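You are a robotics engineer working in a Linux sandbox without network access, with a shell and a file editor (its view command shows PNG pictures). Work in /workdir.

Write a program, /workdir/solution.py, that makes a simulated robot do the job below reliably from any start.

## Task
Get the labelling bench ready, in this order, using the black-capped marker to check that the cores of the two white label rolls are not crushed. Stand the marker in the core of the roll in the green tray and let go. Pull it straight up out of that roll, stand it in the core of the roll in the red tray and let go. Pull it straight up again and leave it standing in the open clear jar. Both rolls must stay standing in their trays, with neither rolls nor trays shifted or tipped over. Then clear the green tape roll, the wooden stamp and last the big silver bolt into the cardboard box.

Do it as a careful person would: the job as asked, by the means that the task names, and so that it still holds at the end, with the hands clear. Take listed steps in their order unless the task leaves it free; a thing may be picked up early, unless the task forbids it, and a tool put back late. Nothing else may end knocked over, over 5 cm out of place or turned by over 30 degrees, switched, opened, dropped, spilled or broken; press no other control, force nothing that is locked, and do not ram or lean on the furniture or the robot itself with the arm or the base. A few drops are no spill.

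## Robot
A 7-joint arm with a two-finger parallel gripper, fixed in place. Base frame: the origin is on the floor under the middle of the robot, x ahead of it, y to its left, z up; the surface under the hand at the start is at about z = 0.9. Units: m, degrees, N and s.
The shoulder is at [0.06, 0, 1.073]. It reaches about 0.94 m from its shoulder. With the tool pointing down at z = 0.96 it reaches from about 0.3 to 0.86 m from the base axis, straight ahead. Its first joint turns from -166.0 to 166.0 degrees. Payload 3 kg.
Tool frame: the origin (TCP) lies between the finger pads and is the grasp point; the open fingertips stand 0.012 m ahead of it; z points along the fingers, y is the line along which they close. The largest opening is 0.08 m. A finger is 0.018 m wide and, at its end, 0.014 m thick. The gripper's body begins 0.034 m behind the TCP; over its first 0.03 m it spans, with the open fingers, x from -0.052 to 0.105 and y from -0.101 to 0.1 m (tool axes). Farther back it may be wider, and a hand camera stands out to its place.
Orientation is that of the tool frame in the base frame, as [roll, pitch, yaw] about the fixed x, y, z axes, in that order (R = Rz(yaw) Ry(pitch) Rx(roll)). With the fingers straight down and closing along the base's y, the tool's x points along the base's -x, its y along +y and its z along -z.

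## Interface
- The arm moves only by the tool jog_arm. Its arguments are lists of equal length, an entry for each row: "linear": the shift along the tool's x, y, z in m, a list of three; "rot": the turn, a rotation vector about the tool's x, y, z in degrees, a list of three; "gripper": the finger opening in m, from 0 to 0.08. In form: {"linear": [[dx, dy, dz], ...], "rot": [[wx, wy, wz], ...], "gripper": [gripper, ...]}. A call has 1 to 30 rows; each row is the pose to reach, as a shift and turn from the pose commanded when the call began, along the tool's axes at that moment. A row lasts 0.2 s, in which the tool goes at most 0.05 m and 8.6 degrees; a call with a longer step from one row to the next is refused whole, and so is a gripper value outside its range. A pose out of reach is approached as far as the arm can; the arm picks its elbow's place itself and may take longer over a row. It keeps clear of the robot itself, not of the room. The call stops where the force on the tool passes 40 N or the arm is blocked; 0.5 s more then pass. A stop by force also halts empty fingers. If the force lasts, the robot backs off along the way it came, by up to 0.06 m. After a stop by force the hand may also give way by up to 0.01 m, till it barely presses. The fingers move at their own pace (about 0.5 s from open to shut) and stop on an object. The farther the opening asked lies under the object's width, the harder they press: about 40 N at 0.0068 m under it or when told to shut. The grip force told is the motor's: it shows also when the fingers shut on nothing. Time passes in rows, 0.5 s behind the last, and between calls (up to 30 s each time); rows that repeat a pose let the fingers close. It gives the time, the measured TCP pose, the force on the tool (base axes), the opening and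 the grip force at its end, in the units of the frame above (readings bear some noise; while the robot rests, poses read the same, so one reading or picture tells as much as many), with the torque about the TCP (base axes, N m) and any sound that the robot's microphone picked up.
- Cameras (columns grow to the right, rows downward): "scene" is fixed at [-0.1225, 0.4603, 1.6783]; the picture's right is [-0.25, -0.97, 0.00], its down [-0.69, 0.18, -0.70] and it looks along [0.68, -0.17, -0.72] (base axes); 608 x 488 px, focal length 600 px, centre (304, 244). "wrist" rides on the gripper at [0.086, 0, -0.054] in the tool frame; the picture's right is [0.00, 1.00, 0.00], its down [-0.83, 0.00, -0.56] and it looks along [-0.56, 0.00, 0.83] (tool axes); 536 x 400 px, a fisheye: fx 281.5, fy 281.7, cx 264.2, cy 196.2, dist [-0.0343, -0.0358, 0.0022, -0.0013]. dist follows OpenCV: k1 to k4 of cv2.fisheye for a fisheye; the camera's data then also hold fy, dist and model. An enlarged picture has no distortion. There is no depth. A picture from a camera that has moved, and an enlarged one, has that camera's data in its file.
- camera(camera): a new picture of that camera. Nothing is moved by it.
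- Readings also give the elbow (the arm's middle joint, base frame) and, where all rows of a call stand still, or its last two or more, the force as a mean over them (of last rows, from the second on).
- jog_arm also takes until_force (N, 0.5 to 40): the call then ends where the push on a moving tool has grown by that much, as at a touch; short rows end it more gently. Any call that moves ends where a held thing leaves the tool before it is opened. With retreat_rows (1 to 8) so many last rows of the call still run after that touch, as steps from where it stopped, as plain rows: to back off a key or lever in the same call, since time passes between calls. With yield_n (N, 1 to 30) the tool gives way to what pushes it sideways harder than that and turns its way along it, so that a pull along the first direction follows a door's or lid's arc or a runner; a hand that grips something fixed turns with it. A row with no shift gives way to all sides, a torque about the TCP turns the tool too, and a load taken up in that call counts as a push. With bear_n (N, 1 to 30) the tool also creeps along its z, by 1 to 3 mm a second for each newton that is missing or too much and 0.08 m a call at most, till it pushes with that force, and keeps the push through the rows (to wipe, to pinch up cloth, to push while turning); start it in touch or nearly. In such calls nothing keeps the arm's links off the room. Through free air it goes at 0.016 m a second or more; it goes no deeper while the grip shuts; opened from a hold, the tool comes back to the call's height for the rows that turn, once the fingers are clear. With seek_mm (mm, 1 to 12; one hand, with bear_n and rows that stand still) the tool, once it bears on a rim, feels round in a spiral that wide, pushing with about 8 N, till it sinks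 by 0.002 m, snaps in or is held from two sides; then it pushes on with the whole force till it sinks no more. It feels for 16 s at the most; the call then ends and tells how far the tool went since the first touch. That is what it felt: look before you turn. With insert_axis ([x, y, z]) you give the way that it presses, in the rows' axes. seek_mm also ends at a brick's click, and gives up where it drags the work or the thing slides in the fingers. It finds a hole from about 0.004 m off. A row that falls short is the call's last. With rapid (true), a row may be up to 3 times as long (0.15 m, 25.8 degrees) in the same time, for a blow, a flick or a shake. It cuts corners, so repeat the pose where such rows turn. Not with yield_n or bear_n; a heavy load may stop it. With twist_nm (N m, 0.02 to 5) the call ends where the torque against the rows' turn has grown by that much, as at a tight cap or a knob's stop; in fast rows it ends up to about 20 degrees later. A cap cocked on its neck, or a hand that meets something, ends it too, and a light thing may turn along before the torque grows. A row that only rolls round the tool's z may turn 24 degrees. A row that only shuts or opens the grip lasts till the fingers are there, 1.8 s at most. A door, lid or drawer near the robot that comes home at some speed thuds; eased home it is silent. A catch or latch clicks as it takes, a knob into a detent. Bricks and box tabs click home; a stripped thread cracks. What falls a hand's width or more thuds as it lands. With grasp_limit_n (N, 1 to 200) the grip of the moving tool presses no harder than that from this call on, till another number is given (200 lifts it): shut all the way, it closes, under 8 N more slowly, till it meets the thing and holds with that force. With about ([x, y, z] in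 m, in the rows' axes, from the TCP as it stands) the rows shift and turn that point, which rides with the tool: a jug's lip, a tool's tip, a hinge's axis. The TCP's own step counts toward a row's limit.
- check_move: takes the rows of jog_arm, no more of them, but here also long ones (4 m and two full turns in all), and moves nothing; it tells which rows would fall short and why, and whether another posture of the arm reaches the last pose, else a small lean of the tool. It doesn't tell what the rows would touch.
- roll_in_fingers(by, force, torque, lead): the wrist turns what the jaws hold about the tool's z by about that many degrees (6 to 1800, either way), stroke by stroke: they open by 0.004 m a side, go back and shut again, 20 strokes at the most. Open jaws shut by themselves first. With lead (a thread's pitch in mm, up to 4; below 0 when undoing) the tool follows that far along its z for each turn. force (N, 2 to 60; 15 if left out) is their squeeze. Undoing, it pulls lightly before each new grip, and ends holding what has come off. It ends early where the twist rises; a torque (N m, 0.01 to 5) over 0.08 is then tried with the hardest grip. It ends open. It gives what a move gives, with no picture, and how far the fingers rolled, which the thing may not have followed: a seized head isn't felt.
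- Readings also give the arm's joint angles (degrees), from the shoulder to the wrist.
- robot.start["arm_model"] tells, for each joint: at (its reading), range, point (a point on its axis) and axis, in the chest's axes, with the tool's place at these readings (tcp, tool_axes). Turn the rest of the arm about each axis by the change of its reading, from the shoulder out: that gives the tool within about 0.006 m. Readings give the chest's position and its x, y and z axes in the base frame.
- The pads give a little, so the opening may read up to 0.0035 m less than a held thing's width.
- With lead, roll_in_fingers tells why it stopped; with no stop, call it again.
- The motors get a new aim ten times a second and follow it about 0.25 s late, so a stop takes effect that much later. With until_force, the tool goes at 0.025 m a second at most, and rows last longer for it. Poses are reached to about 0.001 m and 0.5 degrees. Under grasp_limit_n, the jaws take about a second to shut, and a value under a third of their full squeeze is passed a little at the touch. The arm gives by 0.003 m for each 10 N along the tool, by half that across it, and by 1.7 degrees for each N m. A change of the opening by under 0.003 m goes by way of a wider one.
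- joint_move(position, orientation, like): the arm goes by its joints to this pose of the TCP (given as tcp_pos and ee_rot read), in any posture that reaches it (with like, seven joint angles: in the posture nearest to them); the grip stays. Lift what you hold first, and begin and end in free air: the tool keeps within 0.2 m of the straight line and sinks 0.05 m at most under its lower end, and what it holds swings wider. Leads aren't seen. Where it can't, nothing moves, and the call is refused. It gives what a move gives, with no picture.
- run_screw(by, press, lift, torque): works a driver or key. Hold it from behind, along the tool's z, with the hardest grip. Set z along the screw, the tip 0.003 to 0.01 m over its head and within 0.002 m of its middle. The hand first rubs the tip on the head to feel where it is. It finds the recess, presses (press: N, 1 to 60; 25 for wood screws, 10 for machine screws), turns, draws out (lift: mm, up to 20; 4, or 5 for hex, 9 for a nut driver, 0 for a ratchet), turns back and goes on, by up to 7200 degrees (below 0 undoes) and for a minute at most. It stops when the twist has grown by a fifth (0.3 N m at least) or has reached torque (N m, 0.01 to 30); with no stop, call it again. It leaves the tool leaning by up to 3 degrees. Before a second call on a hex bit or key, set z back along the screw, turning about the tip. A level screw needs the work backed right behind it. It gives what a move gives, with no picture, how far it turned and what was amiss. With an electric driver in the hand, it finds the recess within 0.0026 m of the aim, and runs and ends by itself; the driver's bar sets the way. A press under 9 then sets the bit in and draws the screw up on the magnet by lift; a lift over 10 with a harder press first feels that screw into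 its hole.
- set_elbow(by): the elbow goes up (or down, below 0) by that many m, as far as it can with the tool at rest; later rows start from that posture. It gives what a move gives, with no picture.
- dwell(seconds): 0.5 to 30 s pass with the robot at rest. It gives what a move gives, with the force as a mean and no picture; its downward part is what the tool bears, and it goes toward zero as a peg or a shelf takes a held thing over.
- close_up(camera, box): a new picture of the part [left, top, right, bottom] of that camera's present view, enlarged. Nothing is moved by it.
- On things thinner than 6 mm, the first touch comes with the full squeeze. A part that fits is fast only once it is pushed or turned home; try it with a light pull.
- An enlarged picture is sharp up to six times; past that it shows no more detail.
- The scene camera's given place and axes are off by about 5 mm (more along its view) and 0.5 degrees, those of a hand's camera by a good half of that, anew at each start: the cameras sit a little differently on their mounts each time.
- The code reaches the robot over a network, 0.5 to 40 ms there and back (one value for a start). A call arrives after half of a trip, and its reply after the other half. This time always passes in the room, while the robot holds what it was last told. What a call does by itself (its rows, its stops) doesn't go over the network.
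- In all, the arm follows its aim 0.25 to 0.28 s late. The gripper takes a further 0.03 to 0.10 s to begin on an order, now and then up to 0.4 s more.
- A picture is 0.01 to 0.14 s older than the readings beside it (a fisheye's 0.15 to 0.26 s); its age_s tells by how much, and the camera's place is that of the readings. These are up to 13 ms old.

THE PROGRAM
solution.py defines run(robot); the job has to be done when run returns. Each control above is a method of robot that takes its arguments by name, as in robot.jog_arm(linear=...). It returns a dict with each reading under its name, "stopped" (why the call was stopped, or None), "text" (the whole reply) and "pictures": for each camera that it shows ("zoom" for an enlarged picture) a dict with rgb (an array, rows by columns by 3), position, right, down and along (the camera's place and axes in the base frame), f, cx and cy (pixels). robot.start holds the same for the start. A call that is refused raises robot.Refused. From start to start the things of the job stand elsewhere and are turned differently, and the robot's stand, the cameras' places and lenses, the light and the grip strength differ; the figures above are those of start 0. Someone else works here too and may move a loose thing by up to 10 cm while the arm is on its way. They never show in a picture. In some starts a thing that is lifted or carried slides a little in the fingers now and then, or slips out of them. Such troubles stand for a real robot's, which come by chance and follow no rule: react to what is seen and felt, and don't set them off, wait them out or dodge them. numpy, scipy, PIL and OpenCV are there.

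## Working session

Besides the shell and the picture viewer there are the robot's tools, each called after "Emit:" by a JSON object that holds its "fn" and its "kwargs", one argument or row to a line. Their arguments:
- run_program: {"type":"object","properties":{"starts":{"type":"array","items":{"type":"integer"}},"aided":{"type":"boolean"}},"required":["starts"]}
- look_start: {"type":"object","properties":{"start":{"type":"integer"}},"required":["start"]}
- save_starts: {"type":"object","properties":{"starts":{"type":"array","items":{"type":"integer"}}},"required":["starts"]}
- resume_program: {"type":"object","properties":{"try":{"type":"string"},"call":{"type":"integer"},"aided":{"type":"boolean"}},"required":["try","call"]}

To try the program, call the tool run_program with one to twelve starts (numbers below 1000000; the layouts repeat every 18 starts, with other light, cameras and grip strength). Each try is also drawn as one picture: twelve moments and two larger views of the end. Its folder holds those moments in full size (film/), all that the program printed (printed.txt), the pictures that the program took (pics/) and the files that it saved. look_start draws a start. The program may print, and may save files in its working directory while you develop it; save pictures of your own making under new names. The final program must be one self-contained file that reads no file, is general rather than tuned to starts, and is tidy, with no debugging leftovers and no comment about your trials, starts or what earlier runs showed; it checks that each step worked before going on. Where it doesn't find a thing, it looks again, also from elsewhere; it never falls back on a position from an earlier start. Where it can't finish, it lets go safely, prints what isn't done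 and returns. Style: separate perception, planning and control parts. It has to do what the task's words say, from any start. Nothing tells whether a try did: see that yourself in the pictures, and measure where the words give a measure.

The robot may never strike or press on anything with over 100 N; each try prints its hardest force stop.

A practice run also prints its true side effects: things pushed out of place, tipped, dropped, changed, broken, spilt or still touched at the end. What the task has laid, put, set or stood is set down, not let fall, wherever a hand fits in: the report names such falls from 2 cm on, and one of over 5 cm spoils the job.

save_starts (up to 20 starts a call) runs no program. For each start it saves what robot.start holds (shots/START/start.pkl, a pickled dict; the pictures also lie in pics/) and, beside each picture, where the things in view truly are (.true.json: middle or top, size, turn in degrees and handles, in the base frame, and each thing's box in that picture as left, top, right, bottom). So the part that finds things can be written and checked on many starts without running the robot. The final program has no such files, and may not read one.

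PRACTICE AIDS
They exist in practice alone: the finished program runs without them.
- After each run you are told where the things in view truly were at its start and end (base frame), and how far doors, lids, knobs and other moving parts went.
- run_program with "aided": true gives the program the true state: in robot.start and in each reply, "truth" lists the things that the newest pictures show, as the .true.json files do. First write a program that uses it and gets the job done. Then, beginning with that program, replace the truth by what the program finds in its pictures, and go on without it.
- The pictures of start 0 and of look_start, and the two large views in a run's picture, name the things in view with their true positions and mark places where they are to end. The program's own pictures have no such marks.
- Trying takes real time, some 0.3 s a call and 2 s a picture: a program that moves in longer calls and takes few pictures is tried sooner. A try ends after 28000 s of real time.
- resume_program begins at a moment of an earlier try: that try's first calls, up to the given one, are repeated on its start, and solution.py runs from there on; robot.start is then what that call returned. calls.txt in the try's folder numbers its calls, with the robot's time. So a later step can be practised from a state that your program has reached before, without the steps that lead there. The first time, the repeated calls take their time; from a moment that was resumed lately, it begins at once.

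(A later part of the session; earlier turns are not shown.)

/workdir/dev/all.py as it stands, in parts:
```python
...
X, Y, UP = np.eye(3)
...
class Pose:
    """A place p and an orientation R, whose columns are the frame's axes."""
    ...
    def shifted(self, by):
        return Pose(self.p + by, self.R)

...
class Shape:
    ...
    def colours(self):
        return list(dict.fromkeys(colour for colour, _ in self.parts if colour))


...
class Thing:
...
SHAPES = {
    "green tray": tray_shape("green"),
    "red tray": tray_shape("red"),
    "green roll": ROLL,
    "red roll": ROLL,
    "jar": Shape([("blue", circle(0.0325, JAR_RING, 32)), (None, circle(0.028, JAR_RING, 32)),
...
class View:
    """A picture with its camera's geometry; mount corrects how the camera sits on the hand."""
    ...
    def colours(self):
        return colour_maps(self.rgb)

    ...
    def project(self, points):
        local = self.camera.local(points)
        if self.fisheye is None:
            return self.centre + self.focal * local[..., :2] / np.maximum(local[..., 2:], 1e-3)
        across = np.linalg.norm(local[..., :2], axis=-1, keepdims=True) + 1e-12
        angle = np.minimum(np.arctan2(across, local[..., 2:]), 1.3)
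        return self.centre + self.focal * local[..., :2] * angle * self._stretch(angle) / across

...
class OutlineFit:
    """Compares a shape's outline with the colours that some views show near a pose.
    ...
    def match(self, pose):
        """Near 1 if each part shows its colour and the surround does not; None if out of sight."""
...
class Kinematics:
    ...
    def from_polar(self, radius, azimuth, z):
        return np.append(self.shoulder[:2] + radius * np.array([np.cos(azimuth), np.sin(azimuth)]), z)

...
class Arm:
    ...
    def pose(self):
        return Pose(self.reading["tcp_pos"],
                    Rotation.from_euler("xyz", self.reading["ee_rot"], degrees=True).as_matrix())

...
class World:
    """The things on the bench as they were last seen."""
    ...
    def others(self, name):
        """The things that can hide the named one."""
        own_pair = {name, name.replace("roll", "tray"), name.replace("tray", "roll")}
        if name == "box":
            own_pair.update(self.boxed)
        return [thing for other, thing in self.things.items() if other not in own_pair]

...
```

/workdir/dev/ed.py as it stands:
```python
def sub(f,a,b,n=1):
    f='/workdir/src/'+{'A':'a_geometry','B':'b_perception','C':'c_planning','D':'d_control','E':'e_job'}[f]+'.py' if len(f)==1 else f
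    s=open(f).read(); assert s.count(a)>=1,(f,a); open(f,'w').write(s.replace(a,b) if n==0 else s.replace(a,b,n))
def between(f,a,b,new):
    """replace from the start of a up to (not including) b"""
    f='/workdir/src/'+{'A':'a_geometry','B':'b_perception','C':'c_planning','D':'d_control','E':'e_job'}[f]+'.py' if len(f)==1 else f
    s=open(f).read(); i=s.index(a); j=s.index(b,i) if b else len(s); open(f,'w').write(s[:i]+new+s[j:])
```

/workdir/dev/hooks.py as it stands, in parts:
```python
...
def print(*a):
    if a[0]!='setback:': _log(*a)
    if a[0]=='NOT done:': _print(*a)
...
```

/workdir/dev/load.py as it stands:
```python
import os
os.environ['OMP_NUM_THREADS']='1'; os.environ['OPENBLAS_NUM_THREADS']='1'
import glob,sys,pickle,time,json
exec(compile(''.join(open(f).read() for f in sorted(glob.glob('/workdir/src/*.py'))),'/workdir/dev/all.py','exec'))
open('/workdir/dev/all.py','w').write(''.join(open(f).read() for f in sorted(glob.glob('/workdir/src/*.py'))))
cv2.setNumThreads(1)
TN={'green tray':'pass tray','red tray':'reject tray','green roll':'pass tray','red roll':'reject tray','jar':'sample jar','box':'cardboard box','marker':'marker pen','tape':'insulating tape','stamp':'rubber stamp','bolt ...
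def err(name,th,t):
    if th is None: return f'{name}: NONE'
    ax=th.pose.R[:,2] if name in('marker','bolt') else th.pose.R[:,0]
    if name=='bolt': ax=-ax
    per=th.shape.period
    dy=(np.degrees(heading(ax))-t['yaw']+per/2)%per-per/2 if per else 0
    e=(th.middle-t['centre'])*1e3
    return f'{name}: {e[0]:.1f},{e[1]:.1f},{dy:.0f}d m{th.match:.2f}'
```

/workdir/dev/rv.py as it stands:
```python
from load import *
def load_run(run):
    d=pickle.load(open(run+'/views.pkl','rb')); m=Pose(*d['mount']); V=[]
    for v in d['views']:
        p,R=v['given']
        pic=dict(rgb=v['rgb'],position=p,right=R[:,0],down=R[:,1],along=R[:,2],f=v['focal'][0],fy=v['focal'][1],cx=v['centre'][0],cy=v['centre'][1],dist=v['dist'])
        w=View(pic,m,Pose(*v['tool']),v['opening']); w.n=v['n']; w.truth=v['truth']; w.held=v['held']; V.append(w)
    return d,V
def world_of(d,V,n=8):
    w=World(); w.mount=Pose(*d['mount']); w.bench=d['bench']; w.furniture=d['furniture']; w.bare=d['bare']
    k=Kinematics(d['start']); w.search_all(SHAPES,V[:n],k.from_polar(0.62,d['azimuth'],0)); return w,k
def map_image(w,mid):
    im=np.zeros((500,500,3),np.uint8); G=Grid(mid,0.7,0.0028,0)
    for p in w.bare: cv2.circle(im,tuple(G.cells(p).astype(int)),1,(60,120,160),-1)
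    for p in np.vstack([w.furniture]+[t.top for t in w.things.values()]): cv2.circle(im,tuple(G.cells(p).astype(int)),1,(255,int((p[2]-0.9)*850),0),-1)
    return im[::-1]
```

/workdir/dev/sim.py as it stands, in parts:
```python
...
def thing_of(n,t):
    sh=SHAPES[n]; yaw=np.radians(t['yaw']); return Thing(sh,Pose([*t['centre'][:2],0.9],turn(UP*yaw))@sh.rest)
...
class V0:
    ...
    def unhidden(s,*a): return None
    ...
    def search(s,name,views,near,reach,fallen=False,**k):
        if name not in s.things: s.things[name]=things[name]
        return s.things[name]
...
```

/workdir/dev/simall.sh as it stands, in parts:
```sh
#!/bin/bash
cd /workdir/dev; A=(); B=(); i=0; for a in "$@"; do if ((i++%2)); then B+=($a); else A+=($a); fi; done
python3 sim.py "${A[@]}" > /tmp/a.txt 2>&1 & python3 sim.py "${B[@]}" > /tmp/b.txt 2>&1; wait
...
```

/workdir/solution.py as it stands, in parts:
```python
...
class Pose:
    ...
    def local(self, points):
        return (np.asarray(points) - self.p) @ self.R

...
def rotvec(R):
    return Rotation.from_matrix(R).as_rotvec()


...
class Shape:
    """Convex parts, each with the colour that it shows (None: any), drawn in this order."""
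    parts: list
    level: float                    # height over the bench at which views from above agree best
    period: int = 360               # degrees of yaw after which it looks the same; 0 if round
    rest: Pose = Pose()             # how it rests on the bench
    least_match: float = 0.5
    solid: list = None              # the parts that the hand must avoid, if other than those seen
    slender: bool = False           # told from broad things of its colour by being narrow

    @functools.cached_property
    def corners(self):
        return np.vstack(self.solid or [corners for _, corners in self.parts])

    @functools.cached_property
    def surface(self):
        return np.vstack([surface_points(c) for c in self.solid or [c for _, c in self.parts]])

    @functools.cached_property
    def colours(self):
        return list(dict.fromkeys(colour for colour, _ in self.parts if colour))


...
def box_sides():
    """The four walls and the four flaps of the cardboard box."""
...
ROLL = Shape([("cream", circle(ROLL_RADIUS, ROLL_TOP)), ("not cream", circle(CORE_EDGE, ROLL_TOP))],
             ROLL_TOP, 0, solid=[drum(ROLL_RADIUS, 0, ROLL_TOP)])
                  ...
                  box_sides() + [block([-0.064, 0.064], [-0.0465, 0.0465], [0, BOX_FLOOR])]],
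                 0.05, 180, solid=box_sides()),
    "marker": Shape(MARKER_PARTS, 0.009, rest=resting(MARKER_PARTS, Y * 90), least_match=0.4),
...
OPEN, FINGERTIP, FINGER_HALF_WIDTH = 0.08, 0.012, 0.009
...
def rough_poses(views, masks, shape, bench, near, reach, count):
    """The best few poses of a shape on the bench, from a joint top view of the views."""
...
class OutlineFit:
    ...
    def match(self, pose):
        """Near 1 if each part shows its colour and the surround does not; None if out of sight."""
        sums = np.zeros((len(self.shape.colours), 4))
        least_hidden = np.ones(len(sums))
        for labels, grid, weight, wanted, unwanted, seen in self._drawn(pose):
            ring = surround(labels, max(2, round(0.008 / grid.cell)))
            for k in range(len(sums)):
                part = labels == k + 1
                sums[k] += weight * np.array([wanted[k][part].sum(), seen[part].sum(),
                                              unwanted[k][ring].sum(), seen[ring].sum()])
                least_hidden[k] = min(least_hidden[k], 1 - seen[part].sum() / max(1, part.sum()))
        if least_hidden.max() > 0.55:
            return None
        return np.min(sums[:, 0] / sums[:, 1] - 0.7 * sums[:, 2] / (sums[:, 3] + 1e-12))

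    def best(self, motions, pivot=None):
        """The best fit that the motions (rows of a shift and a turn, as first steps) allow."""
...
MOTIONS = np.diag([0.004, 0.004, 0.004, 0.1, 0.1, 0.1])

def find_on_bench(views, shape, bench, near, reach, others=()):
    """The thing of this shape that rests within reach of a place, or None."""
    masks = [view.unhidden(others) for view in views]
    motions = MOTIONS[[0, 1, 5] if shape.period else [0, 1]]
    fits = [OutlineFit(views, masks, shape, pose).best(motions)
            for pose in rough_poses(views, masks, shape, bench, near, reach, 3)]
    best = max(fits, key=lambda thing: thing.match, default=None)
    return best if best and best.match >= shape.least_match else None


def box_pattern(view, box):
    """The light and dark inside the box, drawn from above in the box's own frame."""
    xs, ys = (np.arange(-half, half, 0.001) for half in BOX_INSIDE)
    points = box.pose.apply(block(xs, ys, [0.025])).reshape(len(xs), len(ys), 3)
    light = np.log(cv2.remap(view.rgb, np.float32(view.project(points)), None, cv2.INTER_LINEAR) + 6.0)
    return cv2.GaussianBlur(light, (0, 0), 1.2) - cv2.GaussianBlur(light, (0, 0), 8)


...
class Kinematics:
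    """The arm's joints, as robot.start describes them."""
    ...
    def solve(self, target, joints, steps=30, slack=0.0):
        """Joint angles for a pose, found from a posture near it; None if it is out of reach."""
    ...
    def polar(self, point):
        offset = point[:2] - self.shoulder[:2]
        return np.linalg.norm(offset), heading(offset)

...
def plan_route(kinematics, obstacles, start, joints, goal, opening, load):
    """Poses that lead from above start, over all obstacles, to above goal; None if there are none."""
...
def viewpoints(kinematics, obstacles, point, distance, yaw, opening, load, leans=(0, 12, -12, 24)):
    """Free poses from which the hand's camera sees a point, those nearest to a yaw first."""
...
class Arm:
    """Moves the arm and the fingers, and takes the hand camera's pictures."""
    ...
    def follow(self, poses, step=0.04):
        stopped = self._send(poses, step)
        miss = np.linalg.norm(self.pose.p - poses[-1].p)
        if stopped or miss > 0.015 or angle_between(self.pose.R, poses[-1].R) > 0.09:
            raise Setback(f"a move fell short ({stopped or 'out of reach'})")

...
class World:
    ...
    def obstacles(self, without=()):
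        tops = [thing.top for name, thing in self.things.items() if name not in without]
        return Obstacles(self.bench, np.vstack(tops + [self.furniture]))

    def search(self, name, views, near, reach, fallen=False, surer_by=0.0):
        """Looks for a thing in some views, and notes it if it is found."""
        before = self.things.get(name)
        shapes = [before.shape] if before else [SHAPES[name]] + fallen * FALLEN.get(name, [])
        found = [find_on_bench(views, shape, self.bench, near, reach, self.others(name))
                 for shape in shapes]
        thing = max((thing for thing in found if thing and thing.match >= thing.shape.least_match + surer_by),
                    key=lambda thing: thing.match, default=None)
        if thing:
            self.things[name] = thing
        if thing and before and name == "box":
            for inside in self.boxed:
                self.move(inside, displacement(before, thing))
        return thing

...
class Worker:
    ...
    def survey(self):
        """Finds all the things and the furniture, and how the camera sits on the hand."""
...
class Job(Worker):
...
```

```bash
cd /workdir; sed -n '/^\[2[0-9][0-9] /p' runs/012_start51/log.txt | cut -c1-160 | head -14;echo;  sed -n '/^\[2[5-9][0-9] /p' runs/012_start53/log.txt | cut -c1-160; cat > dev/show.py <<'EOF'
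import sys
from rv import *
from PIL import Image
ims=[]
for a in sys.argv[1:]:
    run,ns=a.split(':'); d,V=load_run(glob.glob(f'/workdir/runs/{run}')[0])
    for n in map(int,ns.split(',')):
        v=min(V,key=lambda v:abs(v.n-n)); im=v.rgb.copy(); cv2.putText(im,f'{run[-2:]}:{v.n}',(5,20),0,0.6,(255,255,0),2); ims.append(im)
while len(ims)%2 and len(ims)>1: ims.append(ims[0]*0)
Image.fromarray(np.vstack([np.hstack(ims[i:i+2]) for i in range(0,len(ims),2)])).save('/tmp/a.png')
EOF
cd dev; python3 show.py 012_start36:218,222 012_start50:206 012_start53:266
```

```text
[202 377s] measure box:-6.8,-4.6,1.0 m0.54
[205 383s] TRACKED 9mm box:0.6,0.3,1.0 m0.88
[205 383s] measure box:0.5,0.3,1.0 m0.88
[208 389s] measure box:-11.5,-3.9,1.0 m0.55
[208 389s] SETBACK the box does not stay in place
[212 397s] measure box:-0.3,-0.2,1.0 m0.87
[215 403s] measure box:-12.7,-4.1,1.0 m0.55
[218 409s] measure box:-0.6,-0.3,1.0 m0.87
[218 409s] SETBACK the box does not stay in place
[222 416s] measure box:-12.1,-4.2,1.0 m0.56
[225 422s] measure box:-0.5,-0.3,1.0 m0.87
[228 428s] measure box:-0.2,0.6,1.0 m0.86
[228 428s] place stamp 0 0.3
[234 439s] STOP jog_arm stopped in row 10: the force on the tool changed by as much as was asked; t [0.5805, 0.1228, 0.9621] [0.4, -0.2, -0.8]

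[254 438s] TRUTH moved bolt [0.698, 0.357, 0.909] [0.697, 0.359, 0.909] 21.0 0
[255 441s] holding bolt p[0.6998 0.3604 0.9122] yaw-158 lean-0 q[34 43 -6 78  4 59  5] w0.0087
[260 451s] measure box:-1.5,-1.8,2.0 m0.62
[263 454s] measure box:-0.3,1.2,2.0 m0.77
[266 457s] measure box:-22.7,-6.4,2.0 m0.63
[266 457s] SETBACK the box does not stay in place
[271 472s] TRACKED 24mm box:0.6,-0.0,2.0 m0.85
[271 472s] measure box:0.3,0.5,2.0 m0.85
[275 485s] measure box:-0.5,-0.2,2.0 m0.75
[275 485s] place bolt 0.0418 12.5
[281 493s] let go bolt p[0.7948 0.0755 0.9586] yaw0 lean-0 q[  -5   42   15   75  -11   65 -169] w0.0086 [-0.4, 0.2, -0.2] low z 0.9464
[282 493s] TRUTH moved bolt [0.798, 0.076, 0.955] [0.798, 0.076, 0.932] 179.0 0
[287 501s] measure box:0.7,0.6,2.0 m0.86
[287 501s] changed 6847
[287 501s] done: put the bolt in the box
```

View /tmp/a.png

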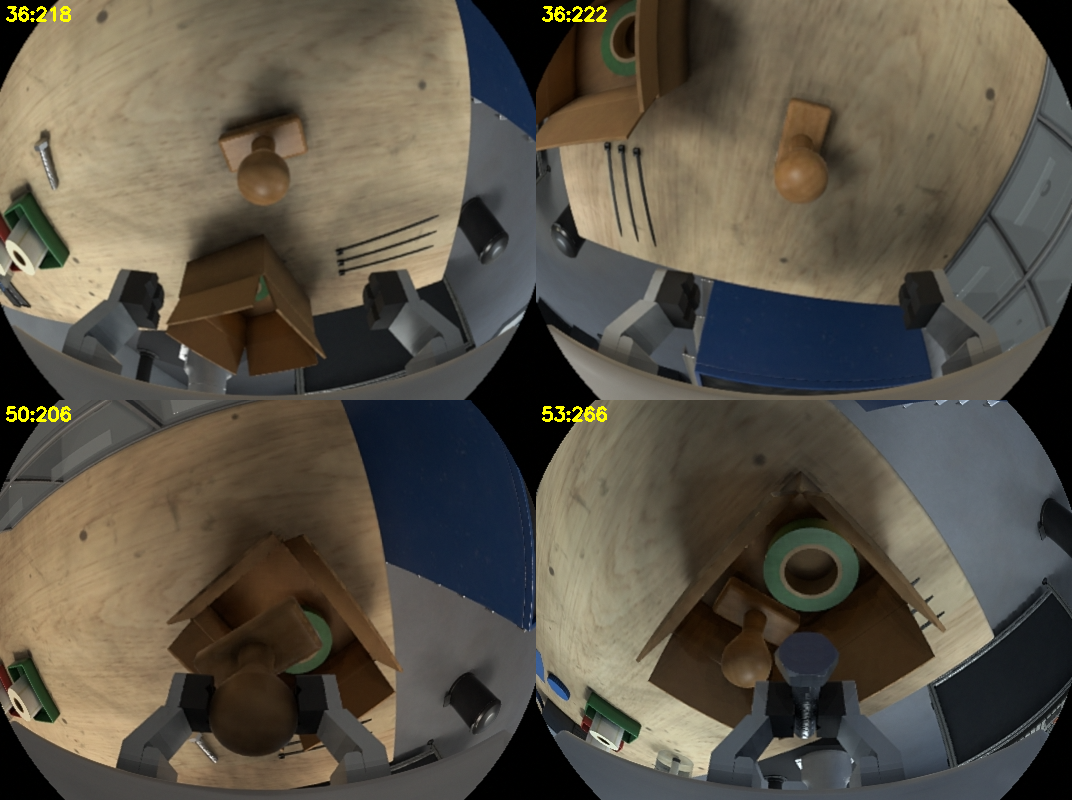

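```bash
cd /workdir; cat > dev/fit.py <<'EOF'
import sys
from rv import *
from PIL import Image
from sim import thing_of
def true_world(v,d):
    w=World(); w.bench=d['bench']
    for n in SHAPES:
        t=v.truth.get(TN[n])
        if t and t['centre'][2]<0.946 and not(v.held and v.held[0]==n):
            th=thing_of(n,t); w.things[n]=Thing(th.shape,th.pose.shifted(UP*(d['bench']-0.9)))
    w.boxed=[n for n in('tape','stamp','bolt') if n in w.things and np.linalg.norm((w[n].middle-w['box'].middle)[:2])<0.05]
    if v.held: v.clear=v.unhidden([Thing(SHAPES[v.held[0]],v.tool@Pose(*v.held[1:]))])
    return w
def outline(im,v,th,col):
    for c,p in th.parts:
        cv2.polylines(im,[cv2.convexHull(np.int32(v.project(p)*8))],True,col,1,cv2.LINE_AA,3)
if __name__=='__main__':
  ims=[]
  for a in sys.argv[1:]:
    run,n,name=a.split(':'); d,V=load_run(glob.glob(f'/workdir/runs/{run}')[0]); v=min(V,key=lambda v:abs(v.n-int(n)))
    w=true_world(v,d); t=w[name]; lm=t.shape.least_match; t.shape.least_match=-1; f=w.search(name,[v],t.middle,0.02); t.shape.least_match=lm
    print(a,err(name,f,v.truth[TN[name]]),'true pose match',OutlineFit([v],[v.unhidden(w.others(name))],t.shape,t.pose).match(t.pose))
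    m=v.colours[t.shape.colours[0]]; im=np.uint8(np.dstack([m,m,m*v.clear+0.3*(1-v.clear)])*255).copy()
    outline(im,v,t,(0,255,0))
    if f: outline(im,v,f,(255,0,0))
    ims.append(im)
  while len(ims)%2 and len(ims)>1: ims.append(ims[0]*0)
  Image.fromarray(np.vstack([np.hstack(ims[i:i+2]) for i in range(0,len(ims),2)])).save('/tmp/a.png')
EOF
cd dev; python3 fit.py 012_start36:218:stamp 012_start51:208:box 012_start50:206:box 012_start53:266:box
```

```text
012_start36:218:stamp stamp: -0.6,-1.0,73d m0.67 true pose match 0.6514032843263243
012_start51:208:box box: -4.2,-5.5,-73d m0.55 true pose match None
012_start50:206:box box: -0.9,-0.1,1d m0.00 true pose match None
012_start53:266:box box: 0.2,0.1,1d m0.76 true pose match 0.7535321008249737
```

View /tmp/a.png

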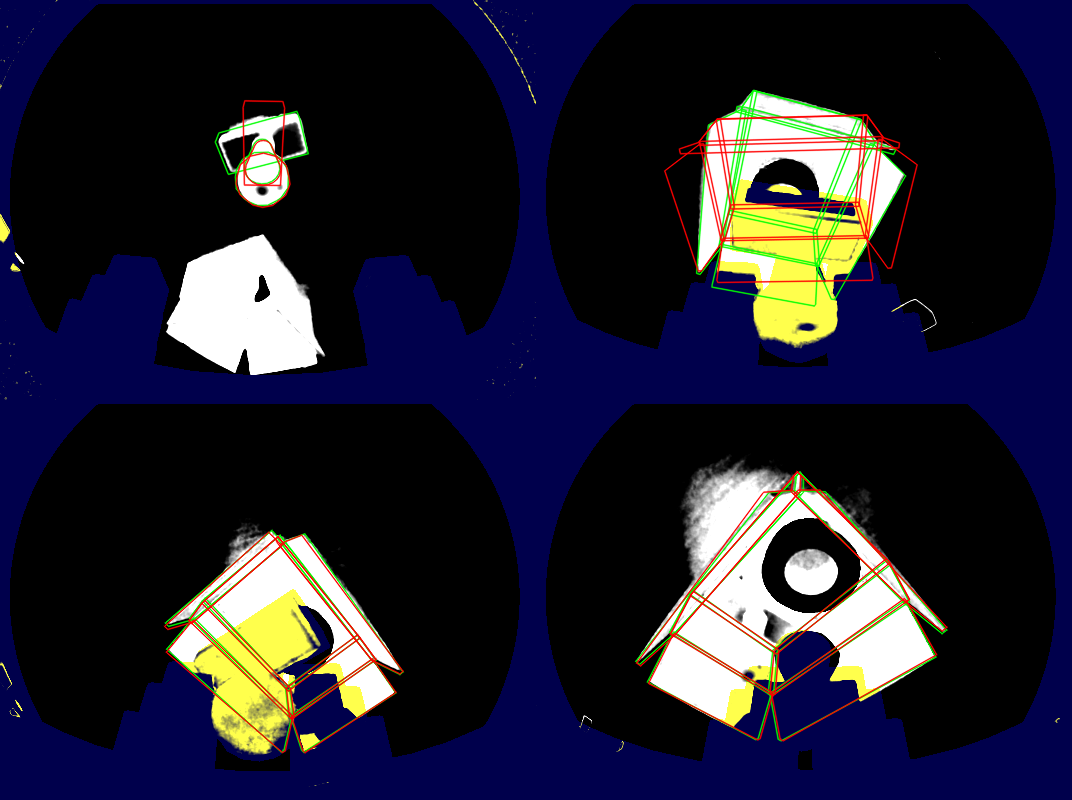

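```bash
cd /workdir; cat > /tmp/e.py <<'EOF'
import sys; sys.path.insert(0,'/workdir/dev')
from ed import *
sub('A','''    least_match: float = 0.5
''','''    least_match: float = 0.5
    most_hidden: float = 0.55       # the share of a part that may be out of sight
''')
sub('A','''                 0.05, 180, solid=box_sides()),''','''                 0.05, 180, most_hidden=0.75, solid=box_sides()),''')
sub('B','''        if least_hidden.max() > 0.55:''','''        if least_hidden.max() > self.shape.most_hidden:''')
between('B','def find_on_bench(','def box_pattern(','''def find_on_bench(views, shape, bench, near, reach, others=(), noted=None):
    """The thing of this shape that rests within reach of a place, or None.

    A pose that was noted before is kept, and only refined, unless another fits clearly better.
    """
    masks = [view.unhidden(others) for view in views]
    motions = MOTIONS[[0, 1, 5] if shape.period else [0, 1]]
    starts = [(pose, 0) for pose in rough_poses(views, masks, shape, bench, near, reach, 3)]
    if noted:
        starts.append((Pose([*noted.p[:2], bench + shape.rest.p[2]], noted.R), 0.08))
    fits = [(OutlineFit(views, masks, shape, pose).best(motions), bonus) for pose, bonus in starts]
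    return max((fit for fit in fits if fit[0].match >= shape.least_match),
               key=lambda fit: fit[0].match + fit[1], default=[None])[0]


''')
sub('E','''        found = [find_on_bench(views, shape, self.bench, near, reach, self.others(name))
                 for shape in shapes]
        thing = max((thing for thing in found if thing and thing.match >= thing.shape.least_match + surer_by),
                    key=lambda thing: thing.match, default=None)
''','''        found = [find_on_bench(views, shape, self.bench, near, reach, self.others(name),
                               before and before.pose) for shape in shapes]
        thing = max((thing for thing in found
                     if thing and thing.match >= thing.shape.least_match + surer_by),
                    key=lambda thing: thing.match, default=None)
''')
EOF
python3 /tmp/e.py; cat dev/ed.py; cd dev;  python3 fit.py 012_start36:218:stamp 012_start51:208:box 012_start50:206:box 012_start53:266:box; cd ..; grep -n "check_move" -r runs/*/printed.txt runs/*/calls.txt dev/*.py | head -3
cp solution.py /tmp/sol_dev.py
cat src/*.py > solution.py; cat >> solution.py <<'EOF'

def run(robot):
    import pickle
    np.set_printoptions(suppress=True,precision=3)
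    d=pickle.load(open('/workdir/runs/012_start46/views.pkl','rb'))
    print(list(robot.start.keys()))
    st=dict(d['start']); k=Kinematics(st)
    arm=Arm(robot); arm.reading=robot.dwell(seconds=0.5); print(arm.reading['joint angles'], st['arm_model']['range'])
    w=World(); w.furniture=d['furniture']; w.things['green roll']=Thing(ROLL,Pose([0.551,0.439,0.9]))
    pt=w['green roll'].middle
    for goal in viewpoints(k,w.obstacles(),pt,0.24,k.polar(pt)[1]+np.pi+np.radians(-80),OPEN,None,leans=(24,12)):
        path=plan_route(k,w.obstacles(),arm.pose,arm.joints,goal,OPEN,None)
        if path: break
    print(len(path))
    q=arm.joints
    for p in path:
        q=k.solve(p,q,12,slack=0.12)
    print(np.degrees(q))
    poses=[path[int(i)] for i in np.linspace(0,len(path)-1,30)]; here=arm.pose
    r=robot.check_move(gripper=[OPEN]*30,linear=[here.local(p.p).tolist() for p in poses],rot=[np.degrees(rotvec(here.R.T@p.R)).tolist() for p in poses])
    print({a:b for a,b in r.items() if a!='pictures'})
    r=robot.check_move(gripper=[OPEN]*3,linear=[here.local(p.p).tolist() for p in poses[:3]],rot=[np.degrees(rotvec(here.R.T@p.R)).tolist() for p in poses[:3]])
    print({a:b for a,b in r.items() if a!='pictures'})
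    for i in range(0,len(path),10):
        try: arm.follow(path[i:i+10])
        except Setback as e: print(e)
        print(arm.reading['joint angles'])
    print(arm.reading['text'])
EOF
```

```text
def sub(f,a,b,n=1):
    f='/workdir/src/'+{'A':'a_geometry','B':'b_perception','C':'c_planning','D':'d_control','E':'e_job'}[f]+'.py' if len(f)==1 else f
    s=open(f).read(); assert s.count(a)>=1,(f,a); open(f,'w').write(s.replace(a,b) if n==0 else s.replace(a,b,n))
def between(f,a,b,new):
    """replace from the start of a up to (not including) b"""
    f='/workdir/src/'+{'A':'a_geometry','B':'b_perception','C':'c_planning','D':'d_control','E':'e_job'}[f]+'.py' if len(f)==1 else f
    s=open(f).read(); i=s.index(a); j=s.index(b,i) if b else len(s); open(f,'w').write(s[:i]+new+s[j:])
012_start36:218:stamp stamp: 0.5,-0.2,1d m0.66 true pose match 0.6514032843263243
012_start51:208:box box: -0.3,0.6,1d m0.86 true pose match 0.8620560931578735
012_start50:206:box box: -1.0,-0.0,0d m0.87 true pose match 0.870761844438023
012_start53:266:box box: -0.2,1.1,1d m0.76 true pose match 0.7535321008249737
```

Emit:
{"fn": "resume_program", "kwargs": {
  "try": "012_start46",
  "call": 15
}}

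```text
start 46: the program ran to its end; ended at 48 s after 7 calls; force stops 0; side effects: none; picture: runs/013_start46/film.png
truly, at the start (base frame, m): marker pen middle [0.366, 0.378, 0.909], turned 177.0 degrees; pass tray middle [0.551, 0.439, 0.914], turned -135.0 degrees; table stand middle [-0.604, -1.644, 0.37], turned -135.0 degrees; reject tray middle [0.452, 0.537, 0.914], turned -135.0 degrees; sample jar middle [0.254, 0.45, 0.941], turned -49.0 degrees; insulating tape middle [0.615, 0.562, 0.909], turned 112.0 degrees; cardboard box middle [0.693, 0.26, 0.944], turned -143.0 degrees; rubber stamp middle [0.745, 0.42, 0.939], turned 3.0 degrees; bolt middle [0.605, 0.328, 0.909], turned -153.0 degrees; label roll middle [0.551, 0.439, 0.933], turned -135.0 degrees; label roll middle [0.452, 0.537, 0.933], turned -135.0 degrees; ink pad middle [0.169, 0.622, 0.908], turned -135.0 degrees
truly, at the end (base frame, m): marker pen middle [0.366, 0.378, 0.909], turned 177.0 degrees; pass tray middle [0.551, 0.439, 0.914], turned -135.0 degrees; table stand middle [-0.604, -1.644, 0.37], turned -135.0 degrees; reject tray middle [0.452, 0.537, 0.914], turned -135.0 degrees; sample jar middle [0.254, 0.45, 0.941], turned -49.0 degrees; insulating tape middle [0.615, 0.562, 0.909], turned 112.0 degrees; cardboard box middle [0.693, 0.26, 0.944], turned -143.0 degrees; rubber stamp middle [0.745, 0.42, 0.939], turned 3.0 degrees; bolt middle [0.605, 0.328, 0.909], turned -153.0 degrees; label roll middle [0.551, 0.439, 0.933], turned -135.0 degrees; label roll middle [0.452, 0.537, 0.933], turned -135.0 degrees; jar lid middle [0.564, 0.602, 0.907], turned 76.0 degrees; right workbench drawer middle [0.589, 0.336, 0.778], slid to 0.0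 (shut 0.0, open 0.415); top left fixings cabinet drawer middle [0.877, 0.551, 1.132], slid to 0.0 (shut 0.0, open 0.125); middle left fixings cabinet drawer middle [0.877, 0.551, 1.035], slid to 0.0 (shut 0.0, open 0.125); wing nut middle [0.878, 0.552, 1.018], turned -45.0 degrees
truly, parts that move: print button slides from 0 (shut) to 2 (open) mm: -0 at the start, -0 to -0 on the way, -0 at the end; printer lid turns from 0 (shut) to 105 (open) degrees: -0 at the start, -0 to -0 on the way, -0 at the end; top left fixings cabinet drawer slides from 0 (shut) to 125 (open) mm: 0 at the start, 0 to 0 on the way, 0 at the end; middle left fixings cabinet drawer slides from 0 (shut) to 125 (open) mm: 0 at the start, 0 to 0 on the way, 0 at the end; right workbench drawer slides from 0 (shut) to 415 (open) mm: 0 at the start, 0 to 0 on the way, 0 at the end
['stopped', 'text', 'clock', 'tcp_pos', 'ee_rot', 'contact_force', 'moment', 'gripper_width', 'gripper_force', 'joint angles', 'elbow', 'chest position', 'chest axes', 'taken', 'pictures', 'arm_model']
[129.1, 33.9, -60.1, 55.9, 39.9, 110.4, 55.4] [[-164.0, 164.0], [-99.0, 99.0], [-164.0, 164.0], [6.0, 174.0], [-164.0, 164.0], [-33.0, 179.0], [-209.0, 119.0]]
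32
[ 73.06   43.834 -65.141  76.221  57.318  99.466  49.318]
{'stopped': None, 'text': 'every row is in reach', 'every row is in reach': ''}
{'stopped': None, 'text': 'every row is in reach', 'every row is in reach': ''}
[121.6, 32.8, -66.6, 71.0, 41.5, 99.9, 53.2]
[101.7, 36.8, -67.4, 76.4, 48.8, 96.4, 50.4]
[77.5, 42.8, -65.7, 75.8, 56.3, 98.6, 49.5]
[73.5, 43.2, -64.8, 76.8, 56.7, 98.9, 49.3]
clock: 48.1
tcp_pos: [0.5888, 0.4078, 1.0859]
ee_rot: [179.9, -23.9, 142.1]
contact_force: [0.2, -0.6, -0.7]
moment: [0.02, -0.01, -0.03]
gripper_width: 0.0798
gripper_force: 0.1
joint angles: [73.5, 43.2, -64.8, 76.8, 56.7, 98.9, 49.3]
elbow: [0.1984, 0.2114, 1.2779]
joints allow a turn about the tool's z of: [70.0, -270.0]
chest position: [-0.0001, -0.0, 1.0732]
chest axes: [[1.0, 0.0, 0.0], [0.0, 1.0, 0.0], [0.0, 0.0, 1.0]]
```

```bash
cd /workdir; cat src/*.py > solution.py; cat >> solution.py <<'EOF'

def run(robot):
    np.set_printoptions(suppress=True,precision=3)
    job=Job(robot); arm=job.arm
    f=arm.follow
    def follow(poses,step=0.04):
        if len(poses)>3:
            ps=[poses[int(i)] for i in np.linspace(0,len(poses)-1,min(30,len(poses)))]; here=arm.pose
            r=robot.check_move(gripper=[OPEN]*len(ps),linear=[here.local(p.p).tolist() for p in ps],rot=[np.degrees(rotvec(here.R.T@p.R)).tolist() for p in ps])
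            q=arm.joints
            for p in poses: q=job.kinematics.solve(p,q,12,slack=0.12)
            print(len(poses),r['text'],'| mine',np.degrees(q).round() if q is not None else None)
        try: f(poses,step)
        finally: print('  ',arm.reading['joint angles'],arm.reading['stopped'])
    arm.follow=follow
    print(robot.start['joint angles'])
    try: job.survey()
    except Setback as e: print(e, arm.reading['text'])
    for i in range(2):
        r=robot.set_elbow(by=0.3); print(r['text'] if i==0 else r['joint angles'])
EOF
```

```text
(no output)
```

Emit:
{"fn": "run_program", "kwargs": {
  "starts": [46],
  "aided": true
}}

```text
start 46: the program ran to its end; ended at 75 s after 24 calls; force stops 0; side effects: none; picture: runs/014_start46/film.png
truly, at the start (base frame, m): marker pen middle [0.366, 0.378, 0.909], turned 177.0 degrees; pass tray middle [0.551, 0.439, 0.914], turned -135.0 degrees; table stand middle [-0.604, -1.644, 0.37], turned -135.0 degrees; reject tray middle [0.452, 0.537, 0.914], turned -135.0 degrees; sample jar middle [0.254, 0.45, 0.941], turned -49.0 degrees; insulating tape middle [0.615, 0.562, 0.909], turned 112.0 degrees; cardboard box middle [0.693, 0.26, 0.944], turned -143.0 degrees; rubber stamp middle [0.745, 0.42, 0.939], turned 3.0 degrees; bolt middle [0.605, 0.328, 0.909], turned -153.0 degrees; label roll middle [0.551, 0.439, 0.933], turned -135.0 degrees; label roll middle [0.452, 0.537, 0.933], turned -135.0 degrees; ink pad middle [0.169, 0.622, 0.908], turned -135.0 degrees
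truly, at the end (base frame, m): marker pen middle [0.366, 0.378, 0.909], turned 177.0 degrees; pass tray middle [0.551, 0.439, 0.914], turned -135.0 degrees; reject tray middle [0.452, 0.537, 0.914], turned -135.0 degrees; sample jar middle [0.254, 0.45, 0.941], turned -49.0 degrees; insulating tape middle [0.615, 0.562, 0.909], turned 112.0 degrees; cardboard box middle [0.693, 0.26, 0.944], turned -143.0 degrees; rubber stamp middle [0.745, 0.42, 0.939], turned 3.0 degrees; bolt middle [0.605, 0.328, 0.909], turned -153.0 degrees; label roll middle [0.551, 0.439, 0.933], turned -135.0 degrees; label roll middle [0.452, 0.537, 0.933], turned -135.0 degrees
truly, parts that move: print button slides from 0 (shut) to 2 (open) mm: -0 at the start, -0 to -0 on the way, -0 at the end; printer lid turns from 0 (shut) to 105 (open) degrees: -0 at the start, -0 to -0 on the way, -0 at the end
[66.3, -23.4, 14.4, 110.2, 5.7, 92.6, 79.8]
23 would fall short: row 23 (row 23: the arm would meet the robot's body; short by 0.008 m and 4.0 degrees; no clear posture reaches the last pose from here; it does with the tool turned by [5.0, -14.0, 0.0] degrees about the base axes) | mine [ 89. -18.  16. 109.   5.  88.  -4.]
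   [163.5, -25.9, -42.9, 108.7, -17.5, 90.9, 18.7] None
12 every row is in reach | mine [149. -28. -54. 105. -23.  93.  19.]
   [129.1, -19.5, -41.6, 105.8, -12.6, 89.1, 10.4] None
13 every row is in reach | mine [119. -14. -59.  98. -12.  89.  10.]
   [119.1, -15.4, -58.2, 98.7, -12.8, 89.6, 10.5] None
24 every row is in reach | mine [100.  31. -52.  58.  13.  99. -99.]
   [98.7, 31.0, -49.6, 57.5, 11.3, 99.0, -99.0] None
30 every row is in reach | mine [128.  33. -58.  56.  38. 110.  57.]
   [128.6, 33.7, -58.9, 55.7, 39.3, 110.1, 56.1] None
25 would fall short: row 17, 23, 24, 25 (row 17: the arm would meet the robot's body; short by 0.014 m and 4.0 degrees; another posture of the arm reaches the last pose) | mine [161. -21. -22. 111.  -8.  88.   7.]
   [29.9, 32.6, 112.6, 97.4, -26.1, 93.7, 46.9] None
a move fell short (out of reach) clock: 73.6
tcp_pos: [-0.2123, 0.4424, 1.2608]
ee_rot: [176.0, -1.5, -83.6]
contact_force: [-0.2, 0.5, -0.5]
moment: [0.01, -0.01, 0.02]
gripper_width: 0.0798
gripper_force: 0.1
joint angles: [29.9, 32.6, 112.6, 97.4, -26.1, 93.7, 46.9]
elbow: [0.1463, 0.1404, 1.3544]
out of reach, approached as far as the arm can: row 17 (row 17: the arm would meet the robot's body; short by 0.012 m and 4.0 degrees)
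joints allow a turn about the tool's z of: [0.0, -280.0]
chest position: [-0.0001, -0.0, 1.0732]
chest axes: [[1.0, 0.0, 0.0], [0.0, 1.0, 0.0], [0.0, 0.0, 1.0]]
clock: 74.4
tcp_pos: [-0.2124, 0.4425, 1.2608]
ee_rot: [176.0, -1.5, -83.7]
contact_force: [0.6, -0.2, 0.2]
moment: [0.0, 0.03, 0.03]
gripper_width: 0.0798
gripper_force: 0.1
joint angles: [29.9, 32.6, 112.5, 97.4, -26.1, 93.7, 46.9]
elbow: [0.1458, 0.1386, 1.3551]
out of reach, approached as far as the arm can: row 1
chest position: [-0.0001, -0.0, 1.0732]
chest axes: [[1.0, 0.0, 0.0], [0.0, 1.0, 0.0], [0.0, 0.0, 1.0]]
[29.9, 32.6, 112.5, 97.4, -26.1, 93.7, 46.9]
```

```bash
cd /workdir/dev; cat > t9.py <<'EOF'
from rv import *
for r in sorted(glob.glob('/workdir/runs/01[012]_*/views.pkl')):
    d=pickle.load(open(r,'rb')); st=d['start']; k=Kinematics(st); sc=View(st['pictures']['scene']); T=d['views'][4]['truth']
    ahead=k.polar(np.array(st['tcp_pos']))[1]; s=r.split('/')[3]+f' ahead{np.degrees(ahead):.0f} used{np.degrees(d["azimuth"]):.0f}'
    for n in ('green tray','red tray','box'):
        f=find_on_bench([sc],SHAPES[n],0.9,k.from_polar(0.3,ahead,0),0.75)
        t=T[TN[n]]['centre']
        s+=f' | {n} {np.degrees(k.polar(np.array(t))[1]):.0f} '+('-' if f is None else f'e{np.linalg.norm((f.middle-t)[:2])*1e3:.0f} m{f.match:.2f}')
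    print(s,flush=True)
EOF
python3 t9.py; python3 -c "
import pickle; from PIL import Image
Image.fromarray(pickle.load(open('/workdir/runs/012_start46/views.pkl','rb'))['start']['pictures']['scene']['rgb']).save('/tmp/a.png')"
```

```text
010_start10 ahead16 used38 | green tray 42 e7 m0.69 | red tray 54 e5 m0.73 | box 22 e11 m0.90
010_start11 ahead48 used27 | green tray 37 e11 m0.82 | red tray 50 e12 m0.77 | box 7 e14 m0.89
010_start13 ahead75 used33 | green tray 37 e9 m0.72 | red tray 50 e6 m0.76 | box 17 e6 m0.91
010_start14 ahead60 used34 | green tray 42 e20 m0.80 | red tray 54 e29 m0.70 | box 12 e3 m0.92
010_start15 ahead62 used33 | green tray 36 e15 m0.80 | red tray 50 e15 m0.78 | box 16 e14 m0.92
010_start16 ahead45 used33 | green tray 36 e11 m0.84 | red tray 50 e11 m0.81 | box 14 e3 m0.84
010_start17 ahead58 used31 | green tray 41 e12 m0.82 | red tray 55 e14 m0.77 | box 7 e5 m0.85
010_start8 ahead16 used41 | green tray 46 e10 m0.75 | red tray 59 e10 m0.76 | box 22 e7 m0.89
010_start9 ahead61 used32 | green tray 41 e6 m0.80 | red tray 55 e7 m0.76 | box 11 e11 m0.94
011_start20 ahead57 used34 | green tray 42 e22 m0.77 | red tray 54 e24 m0.75 | box 12 e9 m0.87
011_start21 ahead51 used35 | green tray 41 e3 m0.82 | red tray 55 e4 m0.81 | box 16 e6 m0.85
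011_start22 ahead54 used59 | green tray 74 e12 m0.78 | red tray 84 e11 m0.82 | box 33 e12 m0.88
011_start24 ahead43 used30 | green tray 37 e13 m0.78 | red tray 50 e14 m0.76 | box 11 e13 m0.91
011_start25 ahead67 used32 | green tray 42 e18 m0.81 | red tray 54 e21 m0.79 | box 9 e8 m0.90
011_start29 ahead44 used28 | green tray 37 e6 m0.83 | red tray 50 e3 m0.81 | box 7 e5 m0.92
011_start30 ahead58 used34 | green tray 41 e5 m0.84 | red tray 55 e4 m0.80 | box 13 e6 m0.92
012_start22 ahead54 used59 | green tray 74 e12 m0.78 | red tray 84 e11 m0.82 | box 33 e12 m0.88
012_start36 ahead-11 used33 | green tray 42 e15 m0.76 | red tray 54 e19 m0.76 | box 15 e5 m0.93
012_start37 ahead-44 used-22 | green tray -14 e12 m0.75 | red tray 1 e9 m0.78 | box -45 e15 m0.89
012_start41 ahead-55 used-15 | green tray -8 e8 m0.74 | red tray 6 e9 m0.75 | box -35 e8 m0.70
012_start44 ahead50 used42 | green tray 46 e24 m0.84 | red tray 59 e26 m0.84 | box 22 e15 m0.85
012_start45 ahead43 used33 | green tray 41 e11 m0.84 | red tray 55 e12 m0.84 | box 11 e5 m0.93
012_start46 ahead85 used79 | green tray 42 e22 m0.73 | red tray 54 e22 m0.74 | box 22 e998 m0.61
012_start49 ahead4 used33 | green tray 37 e17 m0.73 | red tray 50 e13 m0.75 | box 17 e2 m0.91
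012_start50 ahead18 used32 | green tray 42 e19 m0.76 | red tray 54 e15 m0.79 | box 12 e5 m0.91
012_start51 ahead45 used32 | green tray 36 e6 m0.80 | red tray 50 e8 m0.78 | box 16 e14 m0.91
012_start52 ahead-4 used31 | green tray 36 e15 m0.75 | red tray 50 e15 m0.76 | box 14 e10 m0.89
012_start53 ahead26 used32 | green tray 41 e2 m0.73 | red tray 55 e1 m0.78 | box 7 e18 m0.83
```

View /tmp/a.png

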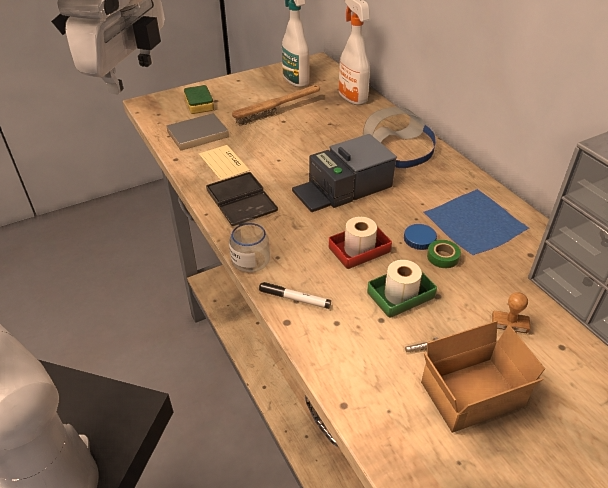

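```bash
cd /workdir; cat src/*.py > solution.py; cat >> solution.py <<'EOF'

def run(robot):
    r=robot.dwell(seconds=0.5); print(r['joint angles'],r['elbow'],r['tcp_pos'],r['clock'])
    for by in (0.03,0.3,0.3):
        r=robot.set_elbow(by=by); print(r['joint angles'],r['elbow'],r['tcp_pos'],r['ee_rot'],r['clock'],r['stopped'],[l for l in r['text'].split('\n') if 'reach' in l or 'elbow ' in l])
EOF
```

```text
(no output)
```

Emit:
{"fn": "resume_program", "kwargs": {
  "try": "012_start46",
  "call": 15
}}

```text
start 46: the program ran to its end; ended at 42 s after 4 calls; force stops 0; side effects: none; picture: runs/015_start46/film.png
truly, at the start (base frame, m): marker pen middle [0.366, 0.378, 0.909], turned 177.0 degrees; pass tray middle [0.551, 0.439, 0.914], turned -135.0 degrees; table stand middle [-0.604, -1.644, 0.37], turned -135.0 degrees; reject tray middle [0.452, 0.537, 0.914], turned -135.0 degrees; sample jar middle [0.254, 0.45, 0.941], turned -49.0 degrees; insulating tape middle [0.615, 0.562, 0.909], turned 112.0 degrees; cardboard box middle [0.693, 0.26, 0.944], turned -143.0 degrees; rubber stamp middle [0.745, 0.42, 0.939], turned 3.0 degrees; bolt middle [0.605, 0.328, 0.909], turned -153.0 degrees; label roll middle [0.551, 0.439, 0.933], turned -135.0 degrees; label roll middle [0.452, 0.537, 0.933], turned -135.0 degrees; ink pad middle [0.169, 0.622, 0.908], turned -135.0 degrees
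truly, at the end (base frame, m): marker pen middle [0.366, 0.378, 0.909], turned 177.0 degrees; pass tray middle [0.551, 0.439, 0.914], turned -135.0 degrees; table stand middle [-0.604, -1.644, 0.37], turned -135.0 degrees; reject tray middle [0.452, 0.537, 0.914], turned -135.0 degrees; sample jar middle [0.254, 0.45, 0.941], turned -49.0 degrees; insulating tape middle [0.615, 0.562, 0.909], turned 112.0 degrees; cardboard box middle [0.693, 0.26, 0.944], turned -143.0 degrees; rubber stamp middle [0.745, 0.42, 0.939], turned 3.0 degrees; bolt middle [0.605, 0.328, 0.909], turned -153.0 degrees; label roll middle [0.551, 0.439, 0.933], turned -135.0 degrees; label roll middle [0.452, 0.537, 0.933], turned -135.0 degrees; lot card middle [0.074, 0.753, 0.9], turned -43.0 degrees; ink pad middle [0.169, 0.622, 0.908], turned -135.0 degrees; steel base plate middle [-0.036, 0.849, 0.91], turned -135.0 degrees
[129.1, 33.9, -60.1, 55.9, 39.9, 110.4, 55.4] [-0.0158, 0.2082, 1.3123] [-0.0352, 0.6343, 1.2592] 39.2
[110.9, 25.2, -24.9, 57.3, 21.2, 105.0, 63.2] [0.0174, 0.1991, 1.328] [-0.0348, 0.6341, 1.2589] [180.0, -11.8, -151.0] 40.7 None []
[111.0, 25.2, -25.0, 57.3, 21.2, 105.0, 63.1] [0.0174, 0.1991, 1.328] [-0.0351, 0.6341, 1.259] [180.0, -11.9, -151.0] 41.6 None ['out of reach, approached as far as the arm can: row 1']
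[111.0, 25.2, -25.0, 57.3, 21.2, 105.0, 63.1] [0.0174, 0.1991, 1.328] [-0.0351, 0.6341, 1.259] [180.0, -11.9, -151.0] 42.4 None ['out of reach, approached as far as the arm can: row 1']
```

Emit:
{"fn": "resume_program", "kwargs": {
  "try": "012_start46",
  "call": 6
}}

```text
start 46: the program ran to its end; ended at 23 s after 4 calls; force stops 0; side effects: none; picture: runs/016_start46/film.png
truly, at the start (base frame, m): marker pen middle [0.366, 0.378, 0.909], turned 177.0 degrees; pass tray middle [0.551, 0.439, 0.914], turned -135.0 degrees; table stand middle [-0.604, -1.644, 0.37], turned -135.0 degrees; reject tray middle [0.452, 0.537, 0.914], turned -135.0 degrees; sample jar middle [0.254, 0.45, 0.941], turned -49.0 degrees; insulating tape middle [0.615, 0.562, 0.909], turned 112.0 degrees; cardboard box middle [0.693, 0.26, 0.944], turned -143.0 degrees; rubber stamp middle [0.745, 0.42, 0.939], turned 3.0 degrees; bolt middle [0.605, 0.328, 0.909], turned -153.0 degrees; label roll middle [0.551, 0.439, 0.933], turned -135.0 degrees; label roll middle [0.452, 0.537, 0.933], turned -135.0 degrees; ink pad middle [0.169, 0.622, 0.908], turned -135.0 degrees
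truly, at the end (base frame, m): marker pen middle [0.366, 0.378, 0.909], turned 177.0 degrees; pass tray middle [0.551, 0.439, 0.914], turned -135.0 degrees; reject tray middle [0.452, 0.537, 0.914], turned -135.0 degrees; sample jar middle [0.254, 0.45, 0.941], turned -49.0 degrees; insulating tape middle [0.615, 0.562, 0.909], turned 112.0 degrees; cardboard box middle [0.693, 0.26, 0.944], turned -143.0 degrees; rubber stamp middle [0.745, 0.42, 0.939], turned 3.0 degrees; bolt middle [0.605, 0.328, 0.909], turned -153.0 degrees; label roll middle [0.551, 0.439, 0.933], turned -135.0 degrees; label roll middle [0.452, 0.537, 0.933], turned -135.0 degrees; ink pad middle [0.169, 0.622, 0.908], turned -135.0 degrees; print button middle [0.369, 0.684, 0.976], slid to -0.0 (shut 0.0, open 0.002)
truly, parts that move: print button slides from 0 (shut) to 2 (open) mm: -0 at the start, -0 to -0 on the way, -0 at the end
[129.5, -19.5, -41.9, 105.7, -12.7, 89.1, 10.6] [0.1313, -0.0002, 1.3907] [0.1548, 0.4713, 1.2583] 20.4
[115.8, -16.3, -31.4, 105.9, -8.2, 88.3, 6.7] [0.1081, 0.0033, 1.3948] [0.1554, 0.4715, 1.2583] [179.8, -0.1, -101.1] 21.6 None ['out of reach, approached as far as the arm can: row 1']
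[115.8, -16.3, -31.5, 105.9, -8.3, 88.3, 6.8] [0.1058, 0.0009, 1.3974] [0.1554, 0.4714, 1.2584] [179.8, -0.1, -101.1] 22.4 None ['out of reach, approached as far as the arm can: row 1']
[115.8, -16.3, -31.5, 105.9, -8.3, 88.3, 6.8] [0.1058, 0.0009, 1.3974] [0.1553, 0.4714, 1.2584] [179.8, -0.1, -101.1] 23.3 None ['out of reach, approached as far as the arm can: row 1']
```

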